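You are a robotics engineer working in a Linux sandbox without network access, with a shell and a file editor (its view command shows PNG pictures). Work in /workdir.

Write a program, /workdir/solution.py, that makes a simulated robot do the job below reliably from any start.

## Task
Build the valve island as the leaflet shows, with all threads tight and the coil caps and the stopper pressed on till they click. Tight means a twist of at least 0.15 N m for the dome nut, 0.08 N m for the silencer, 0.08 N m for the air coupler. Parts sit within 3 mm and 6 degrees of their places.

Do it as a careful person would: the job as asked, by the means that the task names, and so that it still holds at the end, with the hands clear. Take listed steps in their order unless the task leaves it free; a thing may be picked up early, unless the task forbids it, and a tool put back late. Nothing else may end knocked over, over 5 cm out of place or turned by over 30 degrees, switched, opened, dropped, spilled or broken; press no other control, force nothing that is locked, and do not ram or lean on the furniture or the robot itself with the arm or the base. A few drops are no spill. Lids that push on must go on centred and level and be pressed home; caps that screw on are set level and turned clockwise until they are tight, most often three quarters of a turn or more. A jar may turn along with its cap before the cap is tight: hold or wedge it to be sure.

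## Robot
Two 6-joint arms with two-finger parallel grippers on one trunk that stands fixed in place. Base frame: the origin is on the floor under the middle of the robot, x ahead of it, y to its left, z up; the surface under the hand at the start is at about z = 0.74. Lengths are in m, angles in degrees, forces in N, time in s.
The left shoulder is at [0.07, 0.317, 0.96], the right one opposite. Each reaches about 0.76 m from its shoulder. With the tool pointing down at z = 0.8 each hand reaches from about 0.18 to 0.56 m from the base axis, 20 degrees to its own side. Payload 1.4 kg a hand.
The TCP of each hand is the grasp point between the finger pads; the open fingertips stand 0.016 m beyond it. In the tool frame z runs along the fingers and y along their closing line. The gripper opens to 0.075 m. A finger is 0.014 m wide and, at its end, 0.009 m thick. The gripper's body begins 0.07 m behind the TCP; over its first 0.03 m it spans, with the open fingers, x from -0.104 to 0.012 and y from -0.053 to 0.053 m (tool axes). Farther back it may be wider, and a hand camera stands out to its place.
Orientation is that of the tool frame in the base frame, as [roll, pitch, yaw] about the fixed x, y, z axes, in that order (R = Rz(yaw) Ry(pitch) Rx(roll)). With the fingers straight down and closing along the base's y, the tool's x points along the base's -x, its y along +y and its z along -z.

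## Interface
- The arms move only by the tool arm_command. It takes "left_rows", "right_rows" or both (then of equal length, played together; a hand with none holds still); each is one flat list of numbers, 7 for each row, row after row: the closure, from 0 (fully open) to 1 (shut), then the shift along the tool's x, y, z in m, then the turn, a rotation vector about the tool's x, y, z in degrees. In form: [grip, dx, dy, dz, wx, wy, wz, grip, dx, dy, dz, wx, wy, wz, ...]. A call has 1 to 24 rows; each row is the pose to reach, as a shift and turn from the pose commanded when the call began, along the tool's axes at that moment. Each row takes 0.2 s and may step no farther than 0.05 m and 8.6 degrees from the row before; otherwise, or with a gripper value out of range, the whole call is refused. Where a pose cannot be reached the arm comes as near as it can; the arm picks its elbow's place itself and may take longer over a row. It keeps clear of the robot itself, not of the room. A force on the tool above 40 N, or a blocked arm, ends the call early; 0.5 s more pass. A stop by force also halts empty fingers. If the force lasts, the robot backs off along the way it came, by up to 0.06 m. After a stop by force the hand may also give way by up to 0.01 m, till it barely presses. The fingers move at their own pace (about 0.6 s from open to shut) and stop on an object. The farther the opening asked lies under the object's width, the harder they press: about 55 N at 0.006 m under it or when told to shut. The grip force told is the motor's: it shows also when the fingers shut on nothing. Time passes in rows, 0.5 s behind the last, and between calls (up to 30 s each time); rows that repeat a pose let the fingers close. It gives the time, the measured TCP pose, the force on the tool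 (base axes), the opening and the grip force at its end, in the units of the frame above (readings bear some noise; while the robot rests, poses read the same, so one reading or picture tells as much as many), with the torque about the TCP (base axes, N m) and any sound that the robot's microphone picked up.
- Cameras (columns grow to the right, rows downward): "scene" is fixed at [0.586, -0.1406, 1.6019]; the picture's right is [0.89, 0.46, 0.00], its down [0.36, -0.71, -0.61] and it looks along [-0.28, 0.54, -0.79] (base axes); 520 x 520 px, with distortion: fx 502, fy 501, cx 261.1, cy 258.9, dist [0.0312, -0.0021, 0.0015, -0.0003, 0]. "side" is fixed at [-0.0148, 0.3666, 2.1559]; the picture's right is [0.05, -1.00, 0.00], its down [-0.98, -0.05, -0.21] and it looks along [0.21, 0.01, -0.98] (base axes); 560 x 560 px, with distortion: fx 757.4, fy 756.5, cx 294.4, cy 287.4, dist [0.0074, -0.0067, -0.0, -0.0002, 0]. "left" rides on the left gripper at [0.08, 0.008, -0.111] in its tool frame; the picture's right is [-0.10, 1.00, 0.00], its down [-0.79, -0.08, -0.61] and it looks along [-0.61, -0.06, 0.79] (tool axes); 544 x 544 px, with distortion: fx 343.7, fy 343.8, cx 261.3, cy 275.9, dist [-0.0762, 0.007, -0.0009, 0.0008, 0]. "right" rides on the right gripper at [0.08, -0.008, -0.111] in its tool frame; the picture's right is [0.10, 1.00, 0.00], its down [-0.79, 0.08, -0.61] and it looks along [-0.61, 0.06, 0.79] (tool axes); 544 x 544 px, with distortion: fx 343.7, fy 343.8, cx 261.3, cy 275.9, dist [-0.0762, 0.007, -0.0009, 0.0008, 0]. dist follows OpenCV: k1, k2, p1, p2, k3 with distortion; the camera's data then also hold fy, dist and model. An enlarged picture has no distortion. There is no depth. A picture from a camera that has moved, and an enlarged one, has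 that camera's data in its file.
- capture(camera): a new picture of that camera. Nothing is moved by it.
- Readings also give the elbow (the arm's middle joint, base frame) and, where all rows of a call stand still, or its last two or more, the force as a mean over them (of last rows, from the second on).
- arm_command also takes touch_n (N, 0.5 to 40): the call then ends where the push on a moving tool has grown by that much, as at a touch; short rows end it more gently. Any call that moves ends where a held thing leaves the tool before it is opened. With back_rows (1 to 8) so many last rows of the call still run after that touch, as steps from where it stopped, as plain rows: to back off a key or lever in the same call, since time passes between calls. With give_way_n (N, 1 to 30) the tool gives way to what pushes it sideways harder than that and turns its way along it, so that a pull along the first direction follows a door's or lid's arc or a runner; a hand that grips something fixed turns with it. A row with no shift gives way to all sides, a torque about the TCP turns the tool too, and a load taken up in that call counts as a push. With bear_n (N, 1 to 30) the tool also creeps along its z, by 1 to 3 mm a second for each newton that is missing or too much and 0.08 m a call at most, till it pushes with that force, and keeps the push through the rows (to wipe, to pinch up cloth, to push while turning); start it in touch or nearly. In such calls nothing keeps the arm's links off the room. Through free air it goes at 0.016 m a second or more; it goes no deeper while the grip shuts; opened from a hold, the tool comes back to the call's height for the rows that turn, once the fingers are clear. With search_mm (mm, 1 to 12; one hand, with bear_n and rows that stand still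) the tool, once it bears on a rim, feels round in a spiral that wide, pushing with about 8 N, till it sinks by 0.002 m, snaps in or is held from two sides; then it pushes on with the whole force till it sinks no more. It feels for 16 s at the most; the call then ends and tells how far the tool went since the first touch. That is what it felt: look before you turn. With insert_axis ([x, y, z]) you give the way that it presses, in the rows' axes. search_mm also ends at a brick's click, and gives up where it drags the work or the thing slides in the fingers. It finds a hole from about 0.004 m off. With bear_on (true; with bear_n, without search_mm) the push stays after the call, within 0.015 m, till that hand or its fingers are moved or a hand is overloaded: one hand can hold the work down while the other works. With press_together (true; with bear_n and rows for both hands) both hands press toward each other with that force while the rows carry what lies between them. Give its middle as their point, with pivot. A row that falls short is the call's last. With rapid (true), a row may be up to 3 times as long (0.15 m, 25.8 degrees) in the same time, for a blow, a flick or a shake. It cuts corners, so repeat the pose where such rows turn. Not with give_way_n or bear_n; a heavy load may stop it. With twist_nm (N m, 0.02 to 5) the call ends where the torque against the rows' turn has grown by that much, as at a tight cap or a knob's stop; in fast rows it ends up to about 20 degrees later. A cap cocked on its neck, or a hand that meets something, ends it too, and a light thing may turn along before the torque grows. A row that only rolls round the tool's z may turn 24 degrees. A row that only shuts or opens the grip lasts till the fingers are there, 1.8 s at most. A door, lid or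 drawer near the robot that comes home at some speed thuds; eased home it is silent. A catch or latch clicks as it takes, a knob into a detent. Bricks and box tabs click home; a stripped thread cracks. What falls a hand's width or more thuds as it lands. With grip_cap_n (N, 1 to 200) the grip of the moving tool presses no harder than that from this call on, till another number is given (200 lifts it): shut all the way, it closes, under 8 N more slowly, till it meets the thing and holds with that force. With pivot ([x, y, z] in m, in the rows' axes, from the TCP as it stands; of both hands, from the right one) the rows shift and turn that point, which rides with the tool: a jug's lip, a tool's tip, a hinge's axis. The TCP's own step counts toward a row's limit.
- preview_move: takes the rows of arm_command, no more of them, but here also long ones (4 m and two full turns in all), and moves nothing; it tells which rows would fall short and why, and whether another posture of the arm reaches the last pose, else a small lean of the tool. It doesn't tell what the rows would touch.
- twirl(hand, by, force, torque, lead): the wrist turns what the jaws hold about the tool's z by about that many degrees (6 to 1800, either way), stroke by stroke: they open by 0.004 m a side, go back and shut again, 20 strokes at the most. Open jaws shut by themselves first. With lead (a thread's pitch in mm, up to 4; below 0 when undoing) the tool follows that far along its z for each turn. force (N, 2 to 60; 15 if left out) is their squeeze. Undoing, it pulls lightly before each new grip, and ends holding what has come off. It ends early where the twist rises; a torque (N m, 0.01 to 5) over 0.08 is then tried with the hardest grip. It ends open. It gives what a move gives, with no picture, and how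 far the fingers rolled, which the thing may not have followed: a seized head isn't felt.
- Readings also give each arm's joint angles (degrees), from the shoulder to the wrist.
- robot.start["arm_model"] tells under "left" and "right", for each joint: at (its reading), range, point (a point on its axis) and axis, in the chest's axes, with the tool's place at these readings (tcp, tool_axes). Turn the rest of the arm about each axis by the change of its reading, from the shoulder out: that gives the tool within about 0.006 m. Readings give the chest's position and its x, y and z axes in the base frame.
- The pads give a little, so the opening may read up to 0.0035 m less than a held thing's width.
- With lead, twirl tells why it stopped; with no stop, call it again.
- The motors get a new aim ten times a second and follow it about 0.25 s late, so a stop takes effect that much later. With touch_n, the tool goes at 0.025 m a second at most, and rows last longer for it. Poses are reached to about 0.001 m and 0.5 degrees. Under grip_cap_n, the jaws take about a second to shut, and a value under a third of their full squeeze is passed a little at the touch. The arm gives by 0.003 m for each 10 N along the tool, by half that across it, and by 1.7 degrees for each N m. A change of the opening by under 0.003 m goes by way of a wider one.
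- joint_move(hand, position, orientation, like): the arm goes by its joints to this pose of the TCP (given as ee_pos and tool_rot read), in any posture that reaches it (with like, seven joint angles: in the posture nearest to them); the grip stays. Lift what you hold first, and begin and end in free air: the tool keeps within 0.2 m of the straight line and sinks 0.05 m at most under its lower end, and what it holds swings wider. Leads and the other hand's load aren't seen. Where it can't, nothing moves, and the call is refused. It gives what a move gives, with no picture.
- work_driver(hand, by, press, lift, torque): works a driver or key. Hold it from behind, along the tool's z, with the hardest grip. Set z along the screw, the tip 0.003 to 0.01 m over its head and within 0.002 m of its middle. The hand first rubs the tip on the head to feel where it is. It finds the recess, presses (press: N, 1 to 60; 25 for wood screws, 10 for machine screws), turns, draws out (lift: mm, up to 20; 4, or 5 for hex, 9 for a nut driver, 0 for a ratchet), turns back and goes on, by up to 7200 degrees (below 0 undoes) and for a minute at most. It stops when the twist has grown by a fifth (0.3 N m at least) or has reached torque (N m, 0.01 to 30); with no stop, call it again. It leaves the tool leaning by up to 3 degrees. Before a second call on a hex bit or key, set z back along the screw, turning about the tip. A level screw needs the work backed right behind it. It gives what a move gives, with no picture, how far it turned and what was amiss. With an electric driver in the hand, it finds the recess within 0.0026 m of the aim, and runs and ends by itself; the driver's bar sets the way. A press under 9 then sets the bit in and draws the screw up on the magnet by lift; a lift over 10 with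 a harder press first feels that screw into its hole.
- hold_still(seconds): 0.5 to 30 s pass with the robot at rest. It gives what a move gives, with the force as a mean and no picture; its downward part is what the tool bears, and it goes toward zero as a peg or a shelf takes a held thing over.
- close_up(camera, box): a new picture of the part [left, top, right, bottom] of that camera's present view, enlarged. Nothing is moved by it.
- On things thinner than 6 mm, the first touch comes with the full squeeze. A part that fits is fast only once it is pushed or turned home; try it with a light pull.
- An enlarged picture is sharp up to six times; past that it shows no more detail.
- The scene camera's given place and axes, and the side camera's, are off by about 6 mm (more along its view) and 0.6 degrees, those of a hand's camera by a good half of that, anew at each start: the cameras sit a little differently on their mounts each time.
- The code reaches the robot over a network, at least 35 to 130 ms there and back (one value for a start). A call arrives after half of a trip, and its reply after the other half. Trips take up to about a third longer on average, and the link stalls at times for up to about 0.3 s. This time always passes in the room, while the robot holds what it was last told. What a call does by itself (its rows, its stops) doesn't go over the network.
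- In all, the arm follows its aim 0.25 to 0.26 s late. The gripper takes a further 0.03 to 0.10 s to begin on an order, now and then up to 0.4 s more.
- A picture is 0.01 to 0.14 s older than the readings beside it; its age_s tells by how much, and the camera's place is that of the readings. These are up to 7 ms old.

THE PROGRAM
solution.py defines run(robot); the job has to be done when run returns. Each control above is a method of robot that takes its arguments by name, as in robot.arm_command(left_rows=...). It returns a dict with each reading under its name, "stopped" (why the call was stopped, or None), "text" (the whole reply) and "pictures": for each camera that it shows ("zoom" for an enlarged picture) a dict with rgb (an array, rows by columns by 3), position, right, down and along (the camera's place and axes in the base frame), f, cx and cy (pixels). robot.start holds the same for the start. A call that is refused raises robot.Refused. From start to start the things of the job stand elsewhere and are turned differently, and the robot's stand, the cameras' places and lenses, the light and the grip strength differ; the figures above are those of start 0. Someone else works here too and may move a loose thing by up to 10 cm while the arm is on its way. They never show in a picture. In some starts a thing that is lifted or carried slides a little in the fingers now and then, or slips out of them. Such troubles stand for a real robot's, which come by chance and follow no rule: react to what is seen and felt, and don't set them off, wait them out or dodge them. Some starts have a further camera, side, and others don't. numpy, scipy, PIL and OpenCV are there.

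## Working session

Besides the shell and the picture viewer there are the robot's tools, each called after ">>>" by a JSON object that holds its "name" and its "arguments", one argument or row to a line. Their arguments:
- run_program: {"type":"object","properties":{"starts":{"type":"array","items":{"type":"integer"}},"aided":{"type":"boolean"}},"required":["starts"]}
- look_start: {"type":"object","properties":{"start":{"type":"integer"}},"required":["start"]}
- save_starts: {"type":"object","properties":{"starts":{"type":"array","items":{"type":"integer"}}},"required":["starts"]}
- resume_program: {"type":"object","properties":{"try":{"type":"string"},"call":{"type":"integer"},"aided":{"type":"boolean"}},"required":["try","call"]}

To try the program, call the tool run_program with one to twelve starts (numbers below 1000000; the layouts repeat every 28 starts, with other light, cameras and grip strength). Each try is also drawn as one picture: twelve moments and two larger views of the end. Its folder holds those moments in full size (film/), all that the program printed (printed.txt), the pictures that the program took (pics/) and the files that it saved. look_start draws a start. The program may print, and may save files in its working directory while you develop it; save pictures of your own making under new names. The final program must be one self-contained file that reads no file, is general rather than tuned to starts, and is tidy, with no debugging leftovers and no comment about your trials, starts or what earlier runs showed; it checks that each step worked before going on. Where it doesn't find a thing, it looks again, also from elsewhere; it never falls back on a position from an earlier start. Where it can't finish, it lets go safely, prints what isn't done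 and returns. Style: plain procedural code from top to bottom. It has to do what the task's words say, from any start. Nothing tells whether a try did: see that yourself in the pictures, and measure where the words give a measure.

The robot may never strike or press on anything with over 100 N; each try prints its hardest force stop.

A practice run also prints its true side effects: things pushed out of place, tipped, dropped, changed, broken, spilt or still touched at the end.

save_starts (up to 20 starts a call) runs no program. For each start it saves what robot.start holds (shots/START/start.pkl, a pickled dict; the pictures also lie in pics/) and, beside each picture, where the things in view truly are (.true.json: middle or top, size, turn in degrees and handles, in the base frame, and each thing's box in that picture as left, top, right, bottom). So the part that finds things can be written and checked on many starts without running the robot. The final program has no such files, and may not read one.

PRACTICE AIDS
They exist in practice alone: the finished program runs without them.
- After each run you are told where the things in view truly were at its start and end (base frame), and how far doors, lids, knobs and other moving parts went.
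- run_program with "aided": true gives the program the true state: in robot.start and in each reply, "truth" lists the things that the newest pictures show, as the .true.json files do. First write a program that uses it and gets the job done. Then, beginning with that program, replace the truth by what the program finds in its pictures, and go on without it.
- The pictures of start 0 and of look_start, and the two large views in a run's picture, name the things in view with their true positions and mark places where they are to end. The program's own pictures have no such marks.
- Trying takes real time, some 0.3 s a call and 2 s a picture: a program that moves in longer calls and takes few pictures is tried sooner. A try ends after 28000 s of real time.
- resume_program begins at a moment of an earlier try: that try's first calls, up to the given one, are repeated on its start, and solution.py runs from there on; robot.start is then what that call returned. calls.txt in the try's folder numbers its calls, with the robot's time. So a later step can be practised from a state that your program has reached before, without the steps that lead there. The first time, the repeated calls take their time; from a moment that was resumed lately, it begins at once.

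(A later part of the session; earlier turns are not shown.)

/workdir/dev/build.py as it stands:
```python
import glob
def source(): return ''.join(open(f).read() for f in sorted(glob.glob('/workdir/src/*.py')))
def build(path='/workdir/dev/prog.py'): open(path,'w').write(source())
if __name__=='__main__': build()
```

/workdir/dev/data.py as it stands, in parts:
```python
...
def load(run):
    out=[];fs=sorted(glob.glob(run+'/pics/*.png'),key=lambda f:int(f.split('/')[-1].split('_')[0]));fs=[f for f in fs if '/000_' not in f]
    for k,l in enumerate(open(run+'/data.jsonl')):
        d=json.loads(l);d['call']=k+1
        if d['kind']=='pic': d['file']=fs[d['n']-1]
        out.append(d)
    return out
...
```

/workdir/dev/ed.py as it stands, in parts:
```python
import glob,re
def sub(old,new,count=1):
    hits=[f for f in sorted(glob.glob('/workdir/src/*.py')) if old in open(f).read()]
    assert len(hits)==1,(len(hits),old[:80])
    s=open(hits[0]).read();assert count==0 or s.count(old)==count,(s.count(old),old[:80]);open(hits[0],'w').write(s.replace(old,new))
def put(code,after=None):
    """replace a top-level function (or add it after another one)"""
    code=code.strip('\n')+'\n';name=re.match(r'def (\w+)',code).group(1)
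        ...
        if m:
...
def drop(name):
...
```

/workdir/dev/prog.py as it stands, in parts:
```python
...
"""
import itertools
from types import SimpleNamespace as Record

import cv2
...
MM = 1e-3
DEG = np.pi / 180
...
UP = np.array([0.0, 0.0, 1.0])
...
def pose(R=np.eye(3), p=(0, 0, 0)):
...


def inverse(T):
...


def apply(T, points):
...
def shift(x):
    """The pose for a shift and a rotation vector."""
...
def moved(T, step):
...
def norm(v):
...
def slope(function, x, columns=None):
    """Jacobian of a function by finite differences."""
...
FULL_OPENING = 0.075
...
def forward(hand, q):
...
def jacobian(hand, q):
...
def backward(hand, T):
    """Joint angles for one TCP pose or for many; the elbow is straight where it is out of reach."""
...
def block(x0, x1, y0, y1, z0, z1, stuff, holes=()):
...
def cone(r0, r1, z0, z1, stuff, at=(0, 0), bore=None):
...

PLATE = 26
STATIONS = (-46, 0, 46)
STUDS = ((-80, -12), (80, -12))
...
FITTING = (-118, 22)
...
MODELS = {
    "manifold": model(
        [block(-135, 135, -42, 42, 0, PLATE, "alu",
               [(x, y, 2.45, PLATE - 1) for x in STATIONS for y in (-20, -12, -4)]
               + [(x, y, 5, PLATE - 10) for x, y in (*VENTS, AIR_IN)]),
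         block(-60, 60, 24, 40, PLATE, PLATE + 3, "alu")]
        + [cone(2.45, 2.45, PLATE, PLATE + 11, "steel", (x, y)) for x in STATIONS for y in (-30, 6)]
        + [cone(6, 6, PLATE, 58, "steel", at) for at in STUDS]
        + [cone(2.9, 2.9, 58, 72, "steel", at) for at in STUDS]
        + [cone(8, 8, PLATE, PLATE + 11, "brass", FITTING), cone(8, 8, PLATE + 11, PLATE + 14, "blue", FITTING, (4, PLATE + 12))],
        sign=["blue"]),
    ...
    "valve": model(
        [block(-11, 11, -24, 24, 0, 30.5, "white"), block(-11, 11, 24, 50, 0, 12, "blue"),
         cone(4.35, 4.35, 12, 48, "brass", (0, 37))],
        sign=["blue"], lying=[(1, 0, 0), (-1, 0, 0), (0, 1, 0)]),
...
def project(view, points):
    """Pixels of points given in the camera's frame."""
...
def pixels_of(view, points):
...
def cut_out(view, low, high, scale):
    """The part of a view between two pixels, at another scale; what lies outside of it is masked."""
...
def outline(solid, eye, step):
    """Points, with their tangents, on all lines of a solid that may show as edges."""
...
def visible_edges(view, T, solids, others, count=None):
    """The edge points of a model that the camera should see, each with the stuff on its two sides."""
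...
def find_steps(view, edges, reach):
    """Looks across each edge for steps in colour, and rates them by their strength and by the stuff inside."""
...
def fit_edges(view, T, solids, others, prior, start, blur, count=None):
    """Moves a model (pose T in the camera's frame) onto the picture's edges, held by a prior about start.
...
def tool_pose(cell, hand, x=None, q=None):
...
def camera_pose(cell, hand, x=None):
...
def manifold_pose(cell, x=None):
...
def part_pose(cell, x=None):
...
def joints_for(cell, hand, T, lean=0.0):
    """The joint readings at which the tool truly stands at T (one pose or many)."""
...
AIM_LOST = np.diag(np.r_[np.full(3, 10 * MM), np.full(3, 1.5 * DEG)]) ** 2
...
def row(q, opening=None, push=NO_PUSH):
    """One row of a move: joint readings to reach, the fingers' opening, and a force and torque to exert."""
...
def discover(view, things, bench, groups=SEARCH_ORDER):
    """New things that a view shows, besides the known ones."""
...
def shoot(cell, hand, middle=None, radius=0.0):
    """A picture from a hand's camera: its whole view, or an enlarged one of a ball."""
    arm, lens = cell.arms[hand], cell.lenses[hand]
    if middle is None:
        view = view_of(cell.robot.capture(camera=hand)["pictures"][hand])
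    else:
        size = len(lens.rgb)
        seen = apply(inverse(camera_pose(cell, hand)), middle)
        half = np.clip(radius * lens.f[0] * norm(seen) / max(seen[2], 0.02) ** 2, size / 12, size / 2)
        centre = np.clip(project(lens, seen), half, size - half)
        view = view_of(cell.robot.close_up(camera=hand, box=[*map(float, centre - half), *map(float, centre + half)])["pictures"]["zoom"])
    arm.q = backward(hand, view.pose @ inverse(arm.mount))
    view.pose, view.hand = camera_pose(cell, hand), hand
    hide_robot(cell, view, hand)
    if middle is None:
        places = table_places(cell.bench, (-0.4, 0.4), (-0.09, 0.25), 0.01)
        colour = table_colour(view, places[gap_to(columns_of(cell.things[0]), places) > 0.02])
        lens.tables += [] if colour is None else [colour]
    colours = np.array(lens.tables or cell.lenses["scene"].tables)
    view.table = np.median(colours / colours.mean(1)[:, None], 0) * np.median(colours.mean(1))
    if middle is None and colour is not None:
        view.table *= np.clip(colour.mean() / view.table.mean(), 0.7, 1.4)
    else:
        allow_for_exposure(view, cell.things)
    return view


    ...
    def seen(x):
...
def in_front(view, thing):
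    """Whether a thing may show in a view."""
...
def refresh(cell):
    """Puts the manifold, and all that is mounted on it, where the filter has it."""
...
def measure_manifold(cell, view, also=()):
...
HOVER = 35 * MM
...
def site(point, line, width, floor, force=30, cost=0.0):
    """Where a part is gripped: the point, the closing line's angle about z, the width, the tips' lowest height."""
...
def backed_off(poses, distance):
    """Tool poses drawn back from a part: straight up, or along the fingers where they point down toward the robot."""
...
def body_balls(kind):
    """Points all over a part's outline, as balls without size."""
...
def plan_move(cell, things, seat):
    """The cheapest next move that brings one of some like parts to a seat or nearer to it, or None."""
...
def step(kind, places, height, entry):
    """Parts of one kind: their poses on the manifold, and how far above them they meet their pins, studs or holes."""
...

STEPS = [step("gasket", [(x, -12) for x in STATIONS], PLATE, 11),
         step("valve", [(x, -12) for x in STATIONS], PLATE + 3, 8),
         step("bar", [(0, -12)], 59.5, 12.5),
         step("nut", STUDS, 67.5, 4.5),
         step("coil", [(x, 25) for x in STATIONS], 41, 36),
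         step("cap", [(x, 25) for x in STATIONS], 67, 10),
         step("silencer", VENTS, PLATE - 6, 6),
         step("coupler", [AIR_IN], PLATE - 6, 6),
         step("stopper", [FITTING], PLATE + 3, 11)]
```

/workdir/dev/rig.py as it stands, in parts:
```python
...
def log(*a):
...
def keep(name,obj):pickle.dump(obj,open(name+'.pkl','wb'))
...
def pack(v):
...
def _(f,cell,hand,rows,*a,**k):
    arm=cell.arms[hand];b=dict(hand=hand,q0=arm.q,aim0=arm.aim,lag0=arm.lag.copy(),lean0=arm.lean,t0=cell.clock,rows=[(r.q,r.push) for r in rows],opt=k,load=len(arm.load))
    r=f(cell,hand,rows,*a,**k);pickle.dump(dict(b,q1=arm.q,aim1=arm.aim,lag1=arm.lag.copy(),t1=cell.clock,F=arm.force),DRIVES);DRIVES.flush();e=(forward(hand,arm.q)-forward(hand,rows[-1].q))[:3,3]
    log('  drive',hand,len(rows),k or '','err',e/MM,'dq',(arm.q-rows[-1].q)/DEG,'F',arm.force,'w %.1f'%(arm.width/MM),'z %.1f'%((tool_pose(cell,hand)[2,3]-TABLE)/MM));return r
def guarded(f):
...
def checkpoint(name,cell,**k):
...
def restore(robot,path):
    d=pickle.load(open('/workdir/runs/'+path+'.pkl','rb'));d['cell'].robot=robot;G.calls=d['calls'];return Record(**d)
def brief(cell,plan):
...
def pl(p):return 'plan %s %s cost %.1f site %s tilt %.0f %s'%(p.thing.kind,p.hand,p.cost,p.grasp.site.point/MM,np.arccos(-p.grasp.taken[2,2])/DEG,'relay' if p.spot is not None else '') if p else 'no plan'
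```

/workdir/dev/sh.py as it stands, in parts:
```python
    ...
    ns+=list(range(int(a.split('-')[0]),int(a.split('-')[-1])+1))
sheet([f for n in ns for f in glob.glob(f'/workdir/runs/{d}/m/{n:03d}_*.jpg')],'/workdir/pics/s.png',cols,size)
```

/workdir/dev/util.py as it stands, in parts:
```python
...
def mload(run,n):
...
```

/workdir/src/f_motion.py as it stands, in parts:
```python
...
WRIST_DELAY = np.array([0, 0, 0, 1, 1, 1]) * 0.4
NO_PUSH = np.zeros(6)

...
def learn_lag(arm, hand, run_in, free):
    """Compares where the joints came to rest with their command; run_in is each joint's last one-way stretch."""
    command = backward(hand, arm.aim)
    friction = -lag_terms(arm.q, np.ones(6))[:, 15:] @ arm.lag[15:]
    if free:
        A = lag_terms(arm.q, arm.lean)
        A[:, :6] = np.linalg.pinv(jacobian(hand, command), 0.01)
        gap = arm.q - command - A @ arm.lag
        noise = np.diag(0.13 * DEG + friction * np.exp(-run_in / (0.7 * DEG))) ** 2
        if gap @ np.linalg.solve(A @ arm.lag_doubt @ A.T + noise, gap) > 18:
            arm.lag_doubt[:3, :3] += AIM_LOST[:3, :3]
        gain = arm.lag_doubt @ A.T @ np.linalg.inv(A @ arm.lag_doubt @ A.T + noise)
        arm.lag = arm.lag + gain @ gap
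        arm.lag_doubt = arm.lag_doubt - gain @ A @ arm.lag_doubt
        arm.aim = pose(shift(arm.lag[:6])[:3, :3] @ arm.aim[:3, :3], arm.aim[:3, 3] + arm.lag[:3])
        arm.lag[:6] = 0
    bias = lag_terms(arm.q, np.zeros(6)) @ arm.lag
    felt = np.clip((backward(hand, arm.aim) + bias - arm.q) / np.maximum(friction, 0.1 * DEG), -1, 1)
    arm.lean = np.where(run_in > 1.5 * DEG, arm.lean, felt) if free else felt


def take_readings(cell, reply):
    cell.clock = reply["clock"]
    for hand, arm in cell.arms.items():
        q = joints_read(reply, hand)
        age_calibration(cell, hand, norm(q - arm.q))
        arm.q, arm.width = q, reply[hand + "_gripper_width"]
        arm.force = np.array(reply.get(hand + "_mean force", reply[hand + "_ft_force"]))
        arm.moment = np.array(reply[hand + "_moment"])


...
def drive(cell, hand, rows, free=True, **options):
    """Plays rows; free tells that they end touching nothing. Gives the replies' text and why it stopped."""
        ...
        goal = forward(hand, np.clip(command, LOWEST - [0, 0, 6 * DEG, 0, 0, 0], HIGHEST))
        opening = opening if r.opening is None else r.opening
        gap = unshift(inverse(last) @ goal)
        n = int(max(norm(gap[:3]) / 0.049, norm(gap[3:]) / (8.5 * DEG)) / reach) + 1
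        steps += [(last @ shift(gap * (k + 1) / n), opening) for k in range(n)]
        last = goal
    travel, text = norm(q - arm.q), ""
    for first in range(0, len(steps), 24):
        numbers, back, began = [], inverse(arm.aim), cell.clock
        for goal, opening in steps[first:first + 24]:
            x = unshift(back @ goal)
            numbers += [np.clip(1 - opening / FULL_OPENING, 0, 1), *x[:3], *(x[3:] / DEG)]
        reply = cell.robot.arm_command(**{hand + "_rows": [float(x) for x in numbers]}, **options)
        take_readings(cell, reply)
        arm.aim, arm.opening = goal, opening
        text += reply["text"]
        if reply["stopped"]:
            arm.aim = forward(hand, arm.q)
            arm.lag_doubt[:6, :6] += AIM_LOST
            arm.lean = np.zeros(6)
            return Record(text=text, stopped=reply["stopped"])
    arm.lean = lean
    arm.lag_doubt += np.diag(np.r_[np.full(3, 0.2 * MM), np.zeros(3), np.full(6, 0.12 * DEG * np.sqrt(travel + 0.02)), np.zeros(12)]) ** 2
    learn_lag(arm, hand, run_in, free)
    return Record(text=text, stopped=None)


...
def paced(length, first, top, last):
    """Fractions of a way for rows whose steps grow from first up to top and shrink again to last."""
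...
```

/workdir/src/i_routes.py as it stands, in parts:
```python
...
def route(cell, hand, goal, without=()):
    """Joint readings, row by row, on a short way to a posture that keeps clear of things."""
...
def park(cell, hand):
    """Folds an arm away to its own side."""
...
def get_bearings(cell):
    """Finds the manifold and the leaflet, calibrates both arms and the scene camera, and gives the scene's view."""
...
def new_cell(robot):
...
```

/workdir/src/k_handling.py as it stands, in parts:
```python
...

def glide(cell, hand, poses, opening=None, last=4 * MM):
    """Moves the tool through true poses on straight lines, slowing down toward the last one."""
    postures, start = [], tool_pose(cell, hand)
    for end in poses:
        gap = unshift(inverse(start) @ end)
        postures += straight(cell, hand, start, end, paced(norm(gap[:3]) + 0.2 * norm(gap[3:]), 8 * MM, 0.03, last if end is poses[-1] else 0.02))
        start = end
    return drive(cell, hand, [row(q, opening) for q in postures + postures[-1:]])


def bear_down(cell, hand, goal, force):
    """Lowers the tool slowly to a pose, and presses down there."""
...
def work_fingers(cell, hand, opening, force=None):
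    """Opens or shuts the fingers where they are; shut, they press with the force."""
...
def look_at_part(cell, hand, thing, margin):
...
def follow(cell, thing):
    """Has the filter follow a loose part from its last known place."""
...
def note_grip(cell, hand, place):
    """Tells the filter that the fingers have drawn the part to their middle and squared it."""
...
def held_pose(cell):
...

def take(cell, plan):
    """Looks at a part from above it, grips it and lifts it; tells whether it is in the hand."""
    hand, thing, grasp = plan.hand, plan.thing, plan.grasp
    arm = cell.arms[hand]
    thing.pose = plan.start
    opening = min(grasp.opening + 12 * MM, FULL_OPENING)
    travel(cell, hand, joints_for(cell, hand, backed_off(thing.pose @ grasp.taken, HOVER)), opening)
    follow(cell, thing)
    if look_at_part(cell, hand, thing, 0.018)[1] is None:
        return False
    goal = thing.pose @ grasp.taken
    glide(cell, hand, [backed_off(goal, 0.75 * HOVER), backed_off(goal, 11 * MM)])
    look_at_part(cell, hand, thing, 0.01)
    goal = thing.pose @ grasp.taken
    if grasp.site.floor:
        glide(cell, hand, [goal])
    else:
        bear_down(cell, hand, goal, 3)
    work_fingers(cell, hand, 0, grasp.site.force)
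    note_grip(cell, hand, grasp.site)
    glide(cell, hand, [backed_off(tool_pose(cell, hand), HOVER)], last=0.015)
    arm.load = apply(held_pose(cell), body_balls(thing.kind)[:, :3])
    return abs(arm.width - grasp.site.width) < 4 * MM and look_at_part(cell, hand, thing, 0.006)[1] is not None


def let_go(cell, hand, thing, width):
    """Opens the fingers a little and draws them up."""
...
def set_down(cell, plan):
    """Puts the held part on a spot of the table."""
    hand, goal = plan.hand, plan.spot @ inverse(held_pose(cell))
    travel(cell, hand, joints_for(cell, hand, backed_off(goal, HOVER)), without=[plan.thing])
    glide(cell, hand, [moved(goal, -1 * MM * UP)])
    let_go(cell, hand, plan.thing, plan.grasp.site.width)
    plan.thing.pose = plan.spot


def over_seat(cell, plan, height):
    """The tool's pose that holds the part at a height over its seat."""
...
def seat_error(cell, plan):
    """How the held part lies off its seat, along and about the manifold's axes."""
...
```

```bash
cd /workdir; grep -A45 'search_mm' runs/014_start24/texts.txt | sed -n '1,/^[0-9]* \(close\|capt\)/p' | grep -v -E '^(left|right|chest)' | grep . | cut -c1-600
cat > dev/dims2.py <<'EOF'
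# refits model dimensions on the pictures of earlier measurements
from util import *
def refit(make,g0,items,free_z=True):
    keys=list(g0);x=np.array([g0[k] for k in keys],float);mk=lambda x:make(Record(**dict(zip(keys,x))))
    for it in range(3):
        H=np.eye(len(x))/4;b=H@(np.array([g0[k] for k in keys])-x);n=0
        for item in items:
            v,T,others=item;S=mk(x);prior=np.diag(np.r_[[3*MM]*3,[1*DEG]*3]**-2.)
            f=fit_edges(v,T,S,others,prior,T,2.5)
            if f is None or f.quality<.55:continue
            item[1]=T=f.pose;e=find_steps(v,visible_edges(v,T,S,others),4);vote=e.score*np.exp(-.5*(e.at/1.5)**2);tot=vote.sum(1);gap=(vote*e.at).sum(1)/(tot+1e-9);w=tot/(tot+.1)/4
            eye=inverse(T)[:3,3];steps=[4*norm(eye-s.middle)/v.f[0] for s in S]
            P0=np.vstack([outline(s,eye,st)[0] for s,st in zip(S,steps)]);idx=np.array([norm(P0-p).argmin() for p in e.points])
            res=lambda P,T:((project(v,apply(T,P))-e.pixels)*e.across).sum(1)
            A=np.zeros((len(idx),len(x)))
            for k in range(len(x)):
                for d in (1e-4,-1e-4):
                    y=x.copy();y[k]+=d;P=np.vstack([outline(s,eye,st)[0] for s,st in zip(mk(y),steps)])
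                    if len(P)==len(P0):A[:,k]=(res(P[idx],T)-res(P0[idx],T))/d;break
            B=slope(lambda z:res(e.points,T@shift(z)),np.zeros(6));J=np.c_[A,B];N=J.T@(J*w[:,None]);r=J.T@(w*gap);m=len(x);N[m:,m:]+=prior
            K=N[:m,m:]@np.linalg.inv(N[m:,m:]);H+=N[:m,:m]-K@N[m:,:m];b+=r[:m]-K@r[m:];n+=1
        x+=np.linalg.solve(H,b)
    print(n,'views',' '.join('%s %.2f>%.2f(%.2f)'%(k,g0[k],a,s) for k,a,s in zip(keys,x,np.sqrt(np.diag(np.linalg.inv(H))))))
def items_of(runs,name,most=40):
    out=[]
    for run in runs:
        for f in sorted(glob.glob(f'/workdir/runs/{run}/m/*_{name}.jpg')):
            d=mload(run,int(os.path.basename(f)[:3]));c=d.cell;cam=camera_pose(c,d.view.hand);d.view.pose=cam
            T=inverse(cam)@(manifold_pose(c) if name=='manifold' else part_pose(c))
            out.append([d.view,T,[(inverse(cam)@t.pose,MODELS[t.kind].solids) for t in d.others if in_front(d.view,t)]])
    return out[::1+len(out)//most]
def manifold(g):
    P=PLATE
    return ([block(-g.l,g.l,-g.w,g.w,P-g.th,P,'alu',[(x,y,g.pr,P-1) for x in (-46,0,46) for y in (-20,-12,-4)]+[(x*g.vx,y*g.vy,g.hr,P-10) for x,y in ((1,-1),(1,1),(-1,-1))]),block(-g.lx,g.lx,g.ly0,g.ly1,P,P+g.lh,'alu')]
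      +[cone(g.pinr,g.pinr,P,P+g.pinh,'steel',(x,y)) for x in (-46,0,46) for y in (-30,6)]+[cone(g.postr,g.postr,P,P+g.posth,'steel',(x,-12)) for x in (-g.sx,g.sx)]+[cone(g.studr,g.studr,P+g.posth,P+g.studh,'steel',(x,-12)) for x in (-g.sx,g.sx)]
      +[cone(g.fr,g.fr,P,P+g.fh,'brass',(-g.vx,g.vy)),cone(g.br,g.br,P+g.fh,P+g.bh,'blue',(-g.vx,g.vy),(g.bore,P+g.bh-2))])
if __name__=='__main__':
    g=dict(l=135,w=42,th=26,pr=2.45,vx=118,vy=22,hr=5,lx=60,ly0=24,ly1=40,lh=3,pinr=2.45,pinh=11,postr=6,posth=32,sx=80,studr=2.9,studh=46,fr=8,fh=11,br=8,bh=14,bore=4)
    it=items_of(['014_start24'],'manifold');refit(manifold,g,[i for i in it if not i[0].dist.any()]);refit(manifold,g,[i for i in it if i[0].dist.any()])
    refit(lambda g:[block(-g.w,g.w,-g.l,g.l,0,g.h,'white'),block(-g.bw,g.bw,g.l,g.y1,0,g.bh,'blue'),cone(g.sr,g.sr,g.bh,g.sh,'brass',(0,g.sy))],dict(w=11,l=24,h=30.5,bw=11,y1=50,bh=12,sr=4.35,sh=48,sy=37),items_of(['014_start24'],'valve'))
EOF
OMP_NUM_THREADS=1 python dev/dims2.py; python - <<'EOF'
import json
for t in json.load(open('/workdir/shots/24/pics/000_scene.true.json'))['things']:
    if t['name'] not in locals().setdefault('seen',set()):seen.add(t['name']);print({k:v for k,v in t.items() if k in('name','size','foot_top_z')})
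EOF
```

```text
174 arm_command {'left_rows': 3, 'bear_n': 8, 'search_mm': 3, 'insert_axis': [np.float64(-0.0020655122059731203), np.float64(-0.004180548130396348), np.float64(0.999989128279231)]} 
 clock: 286.8
the left tool went since the first touch: [0.0001, 0.0001, 0.0]
175 close_up {'camera': 'left', 'box': [131.94409143367756, 149.943263122409, 394.9583145995551, 412.95748628828653]} 
21 views l 135.00>135.56(0.18) w 42.00>41.95(0.02) th 26.00>22.68(0.14) pr 2.45>2.50(0.03) vx 118.00>117.94(0.10) vy 22.00>21.98(0.05) hr 5.00>4.95(0.04) lx 60.00>60.19(0.08) ly0 24.00>24.62(0.04) ly1 40.00>40.89(0.07) lh 3.00>2.13(0.04) pinr 2.45>2.45(0.01) pinh 11.00>10.81(0.05) postr 6.00>5.95(0.01) posth 32.00>32.11(0.07) sx 80.00>80.17(0.05) studr 2.90>2.89(0.01) studh 46.00>46.22(0.08) fr 8.00>7.62(0.07) fh 11.00>11.50(0.11) br 8.00>7.70(0.08) bh 14.00>13.51(0.15) bore 4.00>4.21(0.13)
11 views l 135.00>135.28(0.19) w 42.00>42.14(0.06) th 26.00>25.61(0.49) pr 2.45>2.16(0.06) vx 118.00>118.25(0.17) vy 22.00>22.15(0.09) hr 5.00>4.81(0.08) lx 60.00>60.16(0.16) ly0 24.00>24.71(0.09) ly1 40.00>41.77(0.14) lh 3.00>1.12(0.16) pinr 2.45>2.15(0.05) pinh 11.00>10.46(0.16) postr 6.00>5.80(0.05) posth 32.00>31.80(0.17) sx 80.00>80.14(0.12) studr 2.90>2.88(0.06) studh 46.00>47.07(0.22) fr 8.00>7.83(0.13) fh 11.00>12.21(0.22) br 8.00>8.04(0.10) bh 14.00>13.14(0.21) bore 4.00>4.10(0.14)
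27 views w 11.00>11.08(0.04) l 24.00>24.21(0.08) h 30.50>29.99(0.11) bw 11.00>10.98(0.05) y1 50.00>50.35(0.18) bh 12.00>11.54(0.07) sr 4.35>4.45(0.02) sh 48.00>47.37(0.17) sy 37.00>37.36(0.13)
{'name': 'valve manifold', 'size': [0.27, 0.084, 0.072], 'foot_top_z': [0.74, 0.812]}
{'name': 'valve gasket', 'size': [0.024, 0.048, 0.003], 'foot_top_z': [0.74, 0.743]}
{'name': 'air valve', 'size': [0.022, 0.074, 0.048], 'foot_top_z': [0.74, 0.788]}
{'name': 'solenoid coil', 'size': [0.022, 0.036, 0.026], 'foot_top_z': [0.74, 0.766]}
{'name': 'clamp bar', 'size': [0.178, 0.016, 0.008], 'foot_top_z': [0.746, 0.754]}
{'name': 'coil cap', 'size': [0.018, 0.018, 0.013], 'foot_top_z': [0.74, 0.753]}
{'name': 'dome nut', 'size': [0.014, 0.014, 0.013], 'foot_top_z': [0.74, 0.753]}
```

```bash
cd /workdir; cat > dev/t.py <<'EOF'
from util import *
def crop(run,n,p,r,S=360):
    d=mload(run,n);c=d.cell;v=d.view;v.pose=camera_pose(c,v.hand);P=apply(manifold_pose(c),np.array(p)*MM);u=pixels_of(v,P);h=r*MM*v.f[0]/norm(P-v.pose[:3,3])
    return cut_out(v,u-h,u+h,S/2/h).rgb[:S,:S,::-1]
ims=[crop('014_start24',43,(46,6,33),10),crop('014_start24',43,(80,-12,66),12),crop('014_start24',59,(0,-30,33),12)]
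cv2.imwrite('pics/s.png',np.hstack([cv2.resize(i,(360,360)) for i in ims]))
EOF
rm -f pics/s.png; OMP_NUM_THREADS=1 python dev/t.py
```

```text
(no output)
```

View /workdir/pics/s.png

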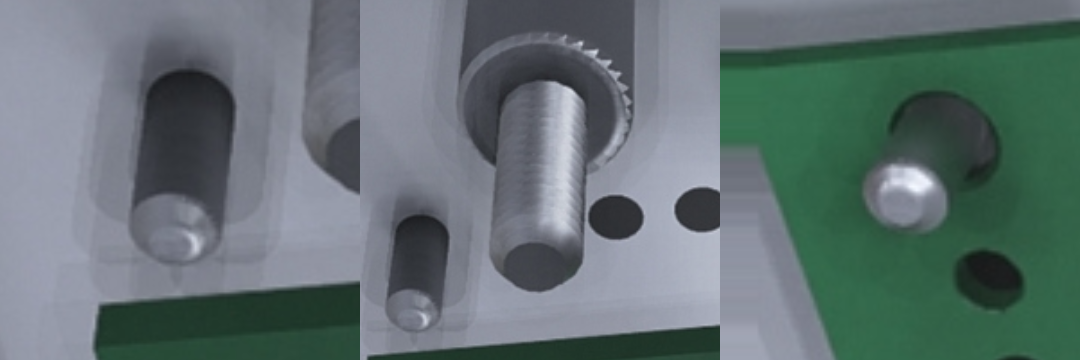

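```bash
cd /workdir; cat > dev/t.py <<'EOF'
from dims2 import *
def man(g):
    P=PLATE
    return ([block(-135,135,-42,42,P-24,P,'alu',[(x,y,2.5,P-1) for x in (-46,0,46) for y in (-20,-12,-4)]+[(x*118,y*22,5,P-10) for x,y in ((1,-1),(1,1),(-1,-1))]),block(-60,60,g.ly0,g.ly1,P,P+g.lh,'alu')]
      +[s for x in (-46,0,46) for y in (-30,6) for s in (cone(g.pinr,g.pinr,P,P+g.pinh,'steel',(x,y)),cone(g.pinr,g.ptr,P+g.pinh,P+g.pth,'steel',(x,y)))]+[cone(6,6,P,P+g.posth,'steel',(x,-12)) for x in (-80,80)]
      +[s for x in (-80,80) for s in (cone(g.studr,g.studr,P+g.posth,P+g.studh,'steel',(x,-12)),cone(g.studr,g.str,P+g.studh,P+g.sth,'steel',(x,-12)))]
      +[cone(g.fr,g.fr,P,P+g.fh,'brass',(-118,22)),cone(g.br,g.br,P+g.fh,P+g.bh,'blue',(-118,22),(g.bore,P+g.bh-2))])
g=dict(ly0=24.7,ly1=41,lh=2.1,pinr=2.5,pinh=10,ptr=1.2,pth=12,posth=32,studr=2.95,studh=45.5,str=1.9,sth=48,fr=7.7,fh=11.5,br=7.7,bh=13.5,bore=4.2)
it=items_of(['014_start24'],'manifold',80);refit(man,g,[i for i in it if not i[0].dist.any()])
refit(lambda g:[block(-11,11,-24,24,0,30,'white'),block(-11,11,24,50,0,g.bh,'blue'),cone(g.sr,g.sr,g.bh,g.sh,'brass',(0,g.sy)),cone(g.sr,g.tr,g.sh,g.th,'brass',(0,g.sy))],dict(bh=12,sr=4.45,sh=46,sy=37,tr=3.2,th=48),items_of(['014_start24'],'valve'))
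def crop(run,n,p,r,S=360):
    d=mload(run,n);c=d.cell;v=d.view;v.pose=camera_pose(c,v.hand);P=apply(part_pose(c),np.array(p)*MM);u=pixels_of(v,P);h=r*MM*v.f[0]/norm(P-v.pose[:3,3])
    return cv2.resize(cut_out(v,u-h,u+h,S/2/h).rgb[:S,:S,::-1],(S,S))
ns=[int(os.path.basename(f)[:3]) for f in sorted(glob.glob('runs/014_start24/m/*_valve.jpg'))]
cv2.imwrite('pics/s.png',np.hstack([crop('014_start24',n,(0,37,38),16) for n in (ns[2],ns[10],ns[20])]))
EOF
rm -f pics/s.png; OMP_NUM_THREADS=1 python dev/t.py
```

```text
21 views ly0 24.70>24.91(0.03) ly1 41.00>41.21(0.07) lh 2.10>1.86(0.04) pinr 2.50>2.44(0.01) pinh 10.00>10.80(0.05) ptr 1.20>1.25(0.02) pth 12.00>12.17(0.06) posth 32.00>32.15(0.06) studr 2.95>2.89(0.01) studh 45.50>45.87(0.07) str 1.90>2.02(0.02) sth 48.00>48.50(0.07) fr 7.70>7.67(0.05) fh 11.50>11.57(0.11) br 7.70>7.78(0.07) bh 13.50>13.49(0.14) bore 4.20>4.28(0.11)
27 views bh 12.00>11.61(0.05) sr 4.45>4.42(0.01) sh 46.00>46.88(0.04) sy 37.00>37.21(0.04) tr 3.20>3.38(0.02) th 48.00>48.16(0.04)
```

View /workdir/pics/s.png

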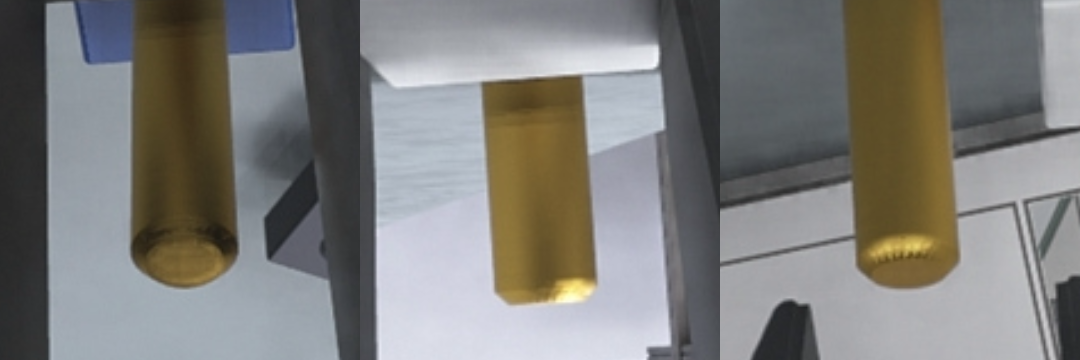

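```bash
cd /workdir; cat > dev/t.py <<'EOF'
from ed import *
sub('PLATE = 26','PLATE = 24')
sub('block(-60, 60, 24, 40, PLATE, PLATE + 3, "alu")]','block(-60, 60, 25, 41, PLATE, PLATE + 2, "alu")]')
sub('(x, y, 2.45, PLATE - 1)','(x, y, 2.5, PLATE - 1)')
sub('''        + [cone(2.45, 2.45, PLATE, PLATE + 11, "steel", (x, y)) for x in STATIONS for y in (-30, 6)]
        + [cone(6, 6, PLATE, 58, "steel", at) for at in STUDS]
        + [cone(2.9, 2.9, 58, 72, "steel", at) for at in STUDS]
        + [cone(8, 8, PLATE, PLATE + 11, "brass", FITTING), cone(8, 8, PLATE + 11, PLATE + 14, "blue", FITTING, (4, PLATE + 12))],''',
'''        + [cone(2.45, tip, low, high, "steel", (x, y)) for x in STATIONS for y in (-30, 6)
           for tip, low, high in ((2.45, PLATE, 34.7), (1.25, 34.7, 36))]
        + [cone(*sizes, "steel", at) for at in STUDS for sizes in ((6, 6, PLATE, 56), (2.9, 2.9, 56, 69.8), (2.9, 2, 69.8, 72.2))]
        + [cone(7.7, 7.7, PLATE, 35.5, "brass", FITTING), cone(7.8, 7.8, 35.5, 37.5, "blue", FITTING, (4.25, 36))],''')
sub('block(-11, 11, -24, 24, 0, 30.5, "white"), block(-11, 11, 24, 50, 0, 12, "blue"),\n         cone(4.35, 4.35, 12, 48, "brass", (0, 37))],','block(-11, 11, -24, 24, 0, 30, "white"), block(-11, 11, 24, 50, 0, 11.8, "blue"),\n         cone(4.4, 4.4, 11.8, 46.8, "brass", (0, 37)), cone(4.4, 3.4, 46.8, 48, "brass", (0, 37))],')
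sub('''STEPS = [step("gasket", [(x, -12) for x in STATIONS], PLATE, 11),
         step("valve", [(x, -12) for x in STATIONS], PLATE + 3, 8),
         step("bar", [(0, -12)], 59.5, 12.5),
         step("nut", STUDS, 67.5, 4.5),
         step("coil", [(x, 25) for x in STATIONS], 41, 36),
         step("cap", [(x, 25) for x in STATIONS], 67, 10),''','''STEPS = [step("gasket", [(x, -12) for x in STATIONS], PLATE, 12),
         step("valve", [(x, -12) for x in STATIONS], PLATE + 3, 9),
         step("bar", [(0, -12)], 57, 15),
         step("nut", STUDS, 65, 7),
         step("coil", [(x, 25) for x in STATIONS], 39, 36),
         step("cap", [(x, 25) for x in STATIONS], 65, 10),''')
sub('PLATE + 3, 11)]','26.5, 11)]')
EOF
OMP_NUM_THREADS=1 python dev/t.py
cat >> dev/util.py <<'EOF'
def drives(run):
    f=open(f'/workdir/runs/{run}/drives.pkl','rb');out=[]
    while 1:
        try:out.append(Record(**pickle.load(f)))
        except EOFError:return out
EOF
cat > dev/t.py <<'EOF'
from util import *
np.set_printoptions(precision=2,formatter={'float':lambda x:'%5.2f'%x})
D=[d for d in drives('014_start24') if d.hand=='left'];print(D[-1].lag1[6:]/DEG)
for d in D[-24:]:
    q=d.rows[-1][0];prev=[d.q0]+[r[0] for r in d.rows];last=next(a for a in prev[::-1] if norm(a-q)>1e-6)
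    off=d.q1-backward('left',d.aim1)
    print('%2d %s %.1f'%(len(d.rows),'c' if d.opt else ' ',d.t1-d.t0-.2*len(d.rows)-.5),'step',np.clip((q-d.q0)[:5]/DEG,-9,9),'err',(d.q1-q)[:5]/DEG,'lag',off[:5]/DEG)
EOF
OMP_NUM_THREADS=1 python dev/t.py
```

```text
[ 0.48 -1.10  0.82  0.08 -0.13  0.13  0.02 -0.10  0.26  0.23  0.30  0.40  0.34  0.41  0.42  0.10  0.03  0.28]
10   0.3 step [-6.93  9.00 -9.00  9.00  9.00] err [ 0.23 -0.89  0.78 -0.48  0.12] lag [ 0.65 -1.61 -0.21 -0.00 -0.40]
 7   0.4 step [-0.12  3.92 -0.67 -2.83  0.02] err [ 0.05 -0.27 -0.39  0.35  0.01] lag [ 0.60 -1.77 -0.49  0.36 -0.30]
 5   0.4 step [-0.14  1.59  0.75 -2.12 -0.04] err [ 0.15  0.08 -0.91  0.51  0.03] lag [ 0.82 -1.74 -0.89  0.65 -0.17]
 4   0.3 step [ 0.06 -3.20 -2.71  5.87 -0.03] err [-0.16  0.60 -0.59  0.33 -0.07] lag [ 0.47  1.62  0.84 -0.81 -0.14]
12   1.3 step [-9.00 -9.00  9.00 -9.00  3.54] err [-0.31  0.50  0.37 -0.41  0.23] lag [ 0.61 -0.99  0.21  0.16 -0.30]
 5   0.6 step [ 0.20  1.84  1.44 -3.96 -0.47] err [-0.00 -0.80  0.66  0.06 -0.00] lag [ 0.25 -1.14  0.09  0.19  0.51]
 8 c 0.5 step [ 0.03  2.99  0.41 -3.26  0.13] err [ 0.12  0.31  0.02 -0.56  0.00] lag [ 0.43 -1.42 -0.32 -0.75  0.08]
 4 c 0.5 step [-0.03  0.50  0.02 -0.41  0.17] err [ 0.07  0.35 -0.07 -0.43 -0.04] lag [ 0.55 -1.57 -0.54 -0.75 -0.36]
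 4   0.3 step [ 0.00 -5.41 -3.51  8.75 -0.08] err [-0.00  0.01 -0.69  0.35  0.08] lag [ 0.58  0.64  0.85 -0.70 -0.03]
14   1.0 step [ 0.77  9.00 -9.00  0.32 -9.00] err [ 0.08 -0.93  1.85 -1.19 -0.02] lag [ 0.42 -1.79 -0.18  0.24  0.51]
 7   0.4 step [-0.03  2.91  0.77 -3.46 -0.12] err [-0.06  0.54 -1.56  0.78  0.14] lag [ 0.50 -1.83 -0.25  0.23  0.33]
 5   0.4 step [ 0.01  0.99  1.64 -2.08 -0.23] err [ 0.01 -0.28  0.43 -0.26 -0.03] lag [ 0.47 -1.92 -0.00  0.10  0.49]
 4   0.1 step [-0.03 -3.08 -2.83  5.81  0.08] err [-0.07  0.08  1.03 -0.01 -0.08] lag [ 0.37  1.29  1.40 -0.33  0.18]
17   0.7 step [ 7.71 -9.00  9.00 -9.00  9.00] err [ 0.19  0.02 -0.55  1.09 -0.56] lag [ 0.42 -1.54  0.10  0.86 -0.81]
 7   0.1 step [-0.19  4.02  2.93 -7.56  0.64] err [-0.01 -0.12 -0.03 -0.64 -0.24] lag [ 0.54 -1.67 -0.10  0.29 -0.60]
 4   0.1 step [ 0.02 -4.09 -2.38  6.36 -0.08] err [-0.02 -0.01 -0.22 -0.76  0.08] lag [ 0.45  0.96  0.89 -1.20 -0.11]
19   0.4 step [ 3.70  9.00 -9.00  9.00 -9.00] err [-0.30 -0.65  0.96 -0.73  0.01] lag [ 0.17 -1.91 -0.40  0.13  0.36]
 7   0.3 step [ 0.37  4.18 -1.82 -1.97 -0.06] err [-0.45  0.64 -0.75  0.30 -0.02] lag [ 0.10 -1.61 -0.69  0.38  0.09]
 4   0.3 step [ 0.39  0.45  1.53 -2.12 -0.03] err [-0.37  0.61 -0.79  0.53  0.04] lag [-0.02 -1.60 -0.75  0.73  0.21]
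 4   0.2 step [-0.06 -2.83 -2.99  5.74  0.07] err [-0.04 -0.27  0.79 -0.64 -0.07] lag [ 0.36  0.87  0.65 -0.32 -0.10]
13   1.4 step [-9.00 -9.00  9.00 -9.00 -0.08] err [-0.12 -0.06  0.43 -0.49 -0.40] lag [ 0.43 -2.04 -0.11  0.41 -0.20]
 5   1.5 step [ 0.13  2.24  0.97 -3.26  0.52] err [ 0.41  0.16 -0.00  0.01  0.29] lag [ 0.58 -1.90 -0.17  0.54 -0.34]
 8 c 0.4 step [-0.66  2.24  0.47 -2.78 -0.39] err [ 0.31 -1.07  0.91  0.09  0.19] lag [ 1.02 -3.66  0.41  1.18  0.49]
 4   0.1 step [ 0.08 -4.49 -3.30  7.69  0.10] err [-0.98  3.39 -1.20 -0.59 -0.10] lag [ 0.50  0.13  1.00 -0.34 -0.07]
```

```bash
cd /workdir; cat > dev/t.py <<'EOF'
from ed import *
sub('import itertools\n','import itertools\nimport time\n')
sub('''    cell.clock = reply["clock"]
    for hand, arm''','''    cell.clock = reply["clock"] - time.process_time()
    for hand, arm''')
sub('''        numbers, back, began = [], inverse(arm.aim), cell.clock
        for goal, opening in steps[first:first + 24]:''','''        numbers, back, began = [], inverse(arm.aim), cell.clock
        for goal, opening in steps[first:first + 24]:''')
sub('''        arm.aim, arm.opening = goal, opening
        text += reply["text"]
        if reply["stopped"]:
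            arm.aim = forward(hand, arm.q)
            arm.lag_doubt[:6, :6] += AIM_LOST
            arm.lean = np.zeros(6)
            return Record(text=text, stopped=reply["stopped"])
''','''        carry = np.eye(len(arm.lag))
        carry[:3, 3:6] = np.cross((goal - arm.aim)[:3, 3], np.eye(3))
        arm.lag_doubt = carry @ arm.lag_doubt @ carry.T
        arm.aim, arm.opening = goal, opening
        text += reply["text"]
        if reply["stopped"]:
            lose_aim(cell, hand)
            return Record(text=text, stopped=reply["stopped"])
        cell.extra = cell.clock - began - 0.2 * len(numbers) / 7
        if cell.extra > SETTLING_TIME:
            arm.lag_doubt[:3, :3] += AIM_LOST[:3, :3]
''')
sub('NO_PUSH = np.zeros(6)','SETTLING_TIME = 1.25\nNO_PUSH = np.zeros(6)')
put('''
def lose_aim(cell, hand):
    """After a stop, or a move that the robot made by itself, its aim is only known to be near the tool."""
    arm = cell.arms[hand]
    arm.aim, arm.lean = forward(hand, arm.q), np.zeros(6)
    arm.lag_doubt[:6, :6] += AIM_LOST
''','take_readings')
sub('np.linalg.solve(A @ arm.lag_doubt @ A.T + noise, gap) > 18:','np.linalg.solve(A @ arm.lag_doubt @ A.T + noise, gap) > 30:')
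sub('''    arm.q = backward(hand, view.pose @ inverse(arm.mount))
''','''    cell.clock += 0.1
    arm.q = backward(hand, view.pose @ inverse(arm.mount))
''')
put('''
def travel(cell, hand, goal, opening=None, without=(), ending=()):
    """Takes an arm to a posture and on through some more, after moving the other arm out of the way."""
    park(cell, "left" if hand == "right" else "right")
    postures = route(cell, hand, goal, without) + list(ending)
    return drive(cell, hand, [row(q, opening) for q in postures + postures[-1:]])
''')
put('''
def run_in(cell, hand, goal, heights):
    """Joint readings at some distances before a pose, on a straight way along which no joint stands still.

    A joint that keeps turning one way keeps its friction, so the error seen at one stop holds for the next.
    """
    J = jacobian(hand, joints_for(cell, hand, goal))
    way = (goal - backed_off(goal, 1.0))[:3, 3]
    rates = np.linalg.solve(J, np.r_[way, 0, 0, 0])
    rates[[0, 2, 5]] = np.array([1, np.sign(rates[2]), -1]) * np.maximum(abs(rates[[0, 2, 5]]) * [0, 1, 0], LEAST_RATE)
    rates[[1, 3, 4]] = np.linalg.solve(J[:3, [1, 3, 4]], way - J[:3, [0, 2, 5]] @ rates[[0, 2, 5]])
    turning = J[3:] @ rates
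    poses = [backed_off(goal, h) for h in heights]
    poses = np.array([pose(shift([0, 0, 0, *-turning * max(h, 0)])[:3, :3] @ T[:3, :3], T[:3, 3]) for h, T in zip(heights, poses)])
    return joints_for(cell, hand, poses, np.sign(rates))
''','glide')
put('''
def arrive(cell, hand, goal, height, opening=None, without=()):
    """Travels to the stop at a height before a pose."""
    first, *rest = run_in(cell, hand, goal, height + np.array([16, 8, 3, 0]) * MM)
    return travel(cell, hand, first, opening, without, rest)
''','run_in')
put('''
def close_in(cell, hand, goal, height, free=True):
    """Goes on toward a pose till a height before it, taking up any error on the way."""
    arm = cell.arms[hand]
    now = norm((tool_pose(cell, hand) - goal)[:3, 3])
    k = paced(max(now - height, MM), 6 * MM, 10 * MM, 3 * MM)
    first, *rest = run_in(cell, hand, goal, [now, *now + (height - now) * k])
    taken_up = np.minimum(k * max(1, (now - height) / max(now - 2 * MM, MM)), 1)
    postures = [q + (arm.q - first) * (1 - share) for q, share in zip(rest, taken_up)]
    return drive(cell, hand, [row(q) for q in postures + postures[-1:]], free)
''','arrive')
sub('''def glide(''','''LEAST_RATE = 0.05 * DEG / MM


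def glide(''')
put('''
def take(cell, plan):
    """Looks at a part from above it, grips it and lifts it; tells whether it is in the hand."""
    hand, thing, grasp = plan.hand, plan.thing, plan.grasp
    arm = cell.arms[hand]
    thing.pose = plan.start
    arrive(cell, hand, thing.pose @ grasp.taken, HOVER, min(grasp.opening + 12 * MM, FULL_OPENING))
    follow(cell, thing)
    if look_at_part(cell, hand, thing, 0.018)[1] is None:
        return False
    close_in(cell, hand, thing.pose @ grasp.taken, 12 * MM)
    look_at_part(cell, hand, thing, 0.01)
    close_in(cell, hand, thing.pose @ grasp.taken, 0 if grasp.site.floor else -3 * MM, bool(grasp.site.floor))
    work_fingers(cell, hand, 0, grasp.site.force)
    note_grip(cell, hand, grasp.site)
    glide(cell, hand, [backed_off(tool_pose(cell, hand), HOVER)], last=0.015)
    arm.load = apply(held_pose(cell), body_balls(thing.kind)[:, :3])
    return abs(arm.width - grasp.site.width) < 4 * MM and look_at_part(cell, hand, thing, 0.006)[1] is not None
''')
sub('''    travel(cell, hand, joints_for(cell, hand, backed_off(goal, HOVER)), without=[plan.thing])
    glide(cell, hand, [moved(goal, -1 * MM * UP)])
''','''    arrive(cell, hand, goal, 20 * MM, without=[plan.thing])
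    close_in(cell, hand, goal, -2 * MM, False)
''')
EOF
OMP_NUM_THREADS=1 python dev/t.py
sed -i "s/'z %.1f'%((tool_pose(cell,hand)\[2,3\]-TABLE)\/MM))/'z %.1f'%((tool_pose(cell,hand)[2,3]-TABLE)\/MM),'T' if cell.extra>SETTLING_TIME else '')/; s/t1=cell.clock,/t1=cell.clock,extra=cell.extra,/" dev/rig.py
sed -i "s/d\['cell'\].robot=robot;/d['cell'].robot=robot;d['cell'].clock=robot.start['clock']-time.process_time();/" dev/rig.py
cat > dev/exp6.py <<'EOF'
from rig import *
def look(cell,plan,whole=True):
    if whole:measure_manifold(cell,shoot(cell,plan.hand))
    v,f=look_at_part(cell,plan.hand,plan.thing,0.012);measure_manifold(cell,v);log(brief(cell,plan))
def fetch(cell,seat):
    for k in range(3):
        plan=plan_move(cell,[t for t in cell.things if t.kind==seat.kind and t.seat is None],seat);log(pl(plan))
        if not take(cell,plan):raise Exception('take failed')
        if plan.spot is None:return plan
        set_down(cell,plan)
def enter(cell,plan,seat):
    hand=plan.hand
    for k in range(4):
        arrive(cell,hand,over_seat(cell,plan,seat.entry),25*MM,without=[plan.thing]);look(cell,plan,k==0)
        close_in(cell,hand,over_seat(cell,plan,seat.entry),10*MM);look(cell,plan,False)
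        close_in(cell,hand,over_seat(cell,plan,seat.entry),-6*MM,False);log(brief(cell,plan));look(cell,plan,False)
        if seat_error(cell,plan)[2]<seat.entry-3*MM:return
    raise Exception('no entry')
def release(cell,plan):
    let_go(cell,plan.hand,plan.thing,plan.grasp.site.width)
    look_at_part(cell,plan.hand,plan.thing,0.01);log('after',brief(cell,plan));plan.thing.seat=plan.seat;refresh(cell)
def simple(cell,seat):
    plan=fetch(cell,seat);enter(cell,plan,seat);bear_down(cell,plan.hand,over_seat(cell,plan,0),3);look(cell,plan,False);release(cell,plan)
def begin(robot):
    cell=new_cell(robot)
    v=get_bearings(cell);keep('scene',pack(v))
    cell.things+=discover(v,cell.things,cell.bench);log(len(cell.things))
    checkpoint('0',cell);return cell
@guarded
def run(robot):
    cell=begin(robot)
    for i,seat in enumerate(STEPS[0]+STEPS[1]+STEPS[2]):
        simple(cell,seat);checkpoint('d%d'%i,cell)
EOF
cat > dev/lg.sh <<'EOF'
#!/bin/bash
# lg.sh run from [n] : short log
sed -n "/$2/,\$p" /workdir/runs/$1*/log.txt | cut -d']' -f2- | grep -v -E "${4:-^   drive|OK q 0.[5-9]}" | sed 's/  */ /g; s/\[ /[/g' | cut -c1-170 | head -${3:-60}
EOF
chmod +x dev/lg.sh
```

```text
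(no output)
```

>>> {"name": "run_program", "arguments": {
  "starts": [24]
}}

```text
start 24: the program ran to its end; ended at 337 s after 228 calls; force stops 0; side effects: none; picture: runs/015_start24/film.png
truly, at the start (base frame, m): valve manifold middle [0.361, 0.357, 0.776], turned -89.0 degrees; valve gasket middle [0.38, 0.531, 0.741], turned 81.0 degrees; air valve middle [0.483, 0.692, 0.764], turned 18.0 degrees; solenoid coil middle [0.259, 0.499, 0.753], turned 61.0 degrees; valve gasket middle [0.462, 0.484, 0.741], turned -73.0 degrees; air valve middle [0.493, 0.574, 0.764], turned 39.0 degrees; solenoid coil middle [0.443, 0.092, 0.753], turned 119.0 degrees; valve gasket middle [0.354, 0.742, 0.741], turned -104.0 degrees; air valve middle [0.654, 0.415, 0.764], turned 162.0 degrees; solenoid coil middle [0.41, 0.169, 0.753], turned -164.0 degrees; clamp bar middle [0.329, 0.633, 0.75], turned 7.0 degrees; coil cap middle [0.28, 0.211, 0.747], turned -160.0 degrees; coil cap middle [0.467, 0.012, 0.747], turned 76.0 degrees; coil cap middle [0.289, 0.029, 0.747], turned 169.0 degrees; dome nut middle [0.508, 0.184, 0.746], turned -71.0 degrees; dome nut middle [0.303, 0.167, 0.746], turned 45.0 degrees
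truly, at the end (base frame, m): valve manifold middle [0.361, 0.357, 0.776], turned -89.0 degrees; valve gasket middle [0.349, 0.311, 0.765], turned 91.0 degrees; air valve middle [0.361, 0.357, 0.791], turned -89.0 degrees; solenoid coil middle [0.259, 0.499, 0.753], turned 61.0 degrees; valve gasket middle [0.347, 0.403, 0.765], turned -89.0 degrees; air valve middle [0.361, 0.402, 0.791], turned -89.0 degrees; solenoid coil middle [0.443, 0.092, 0.753], turned 119.0 degrees; valve gasket middle [0.348, 0.357, 0.765], turned -90.0 degrees; air valve middle [0.362, 0.311, 0.791], turned -89.0 degrees; solenoid coil middle [0.41, 0.169, 0.753], turned -164.0 degrees; clamp bar middle [0.348, 0.357, 0.801], turned 91.0 degrees; coil cap middle [0.28, 0.211, 0.747], turned -160.0 degrees; coil cap middle [0.467, 0.012, 0.747], turned 76.0 degrees; coil cap middle [0.289, 0.029, 0.747], turned 169.0 degrees; dome nut middle [0.508, 0.184, 0.746], turned -71.0 degrees; dome nut middle [0.303, 0.167, 0.746], turned 45.0 degrees
```

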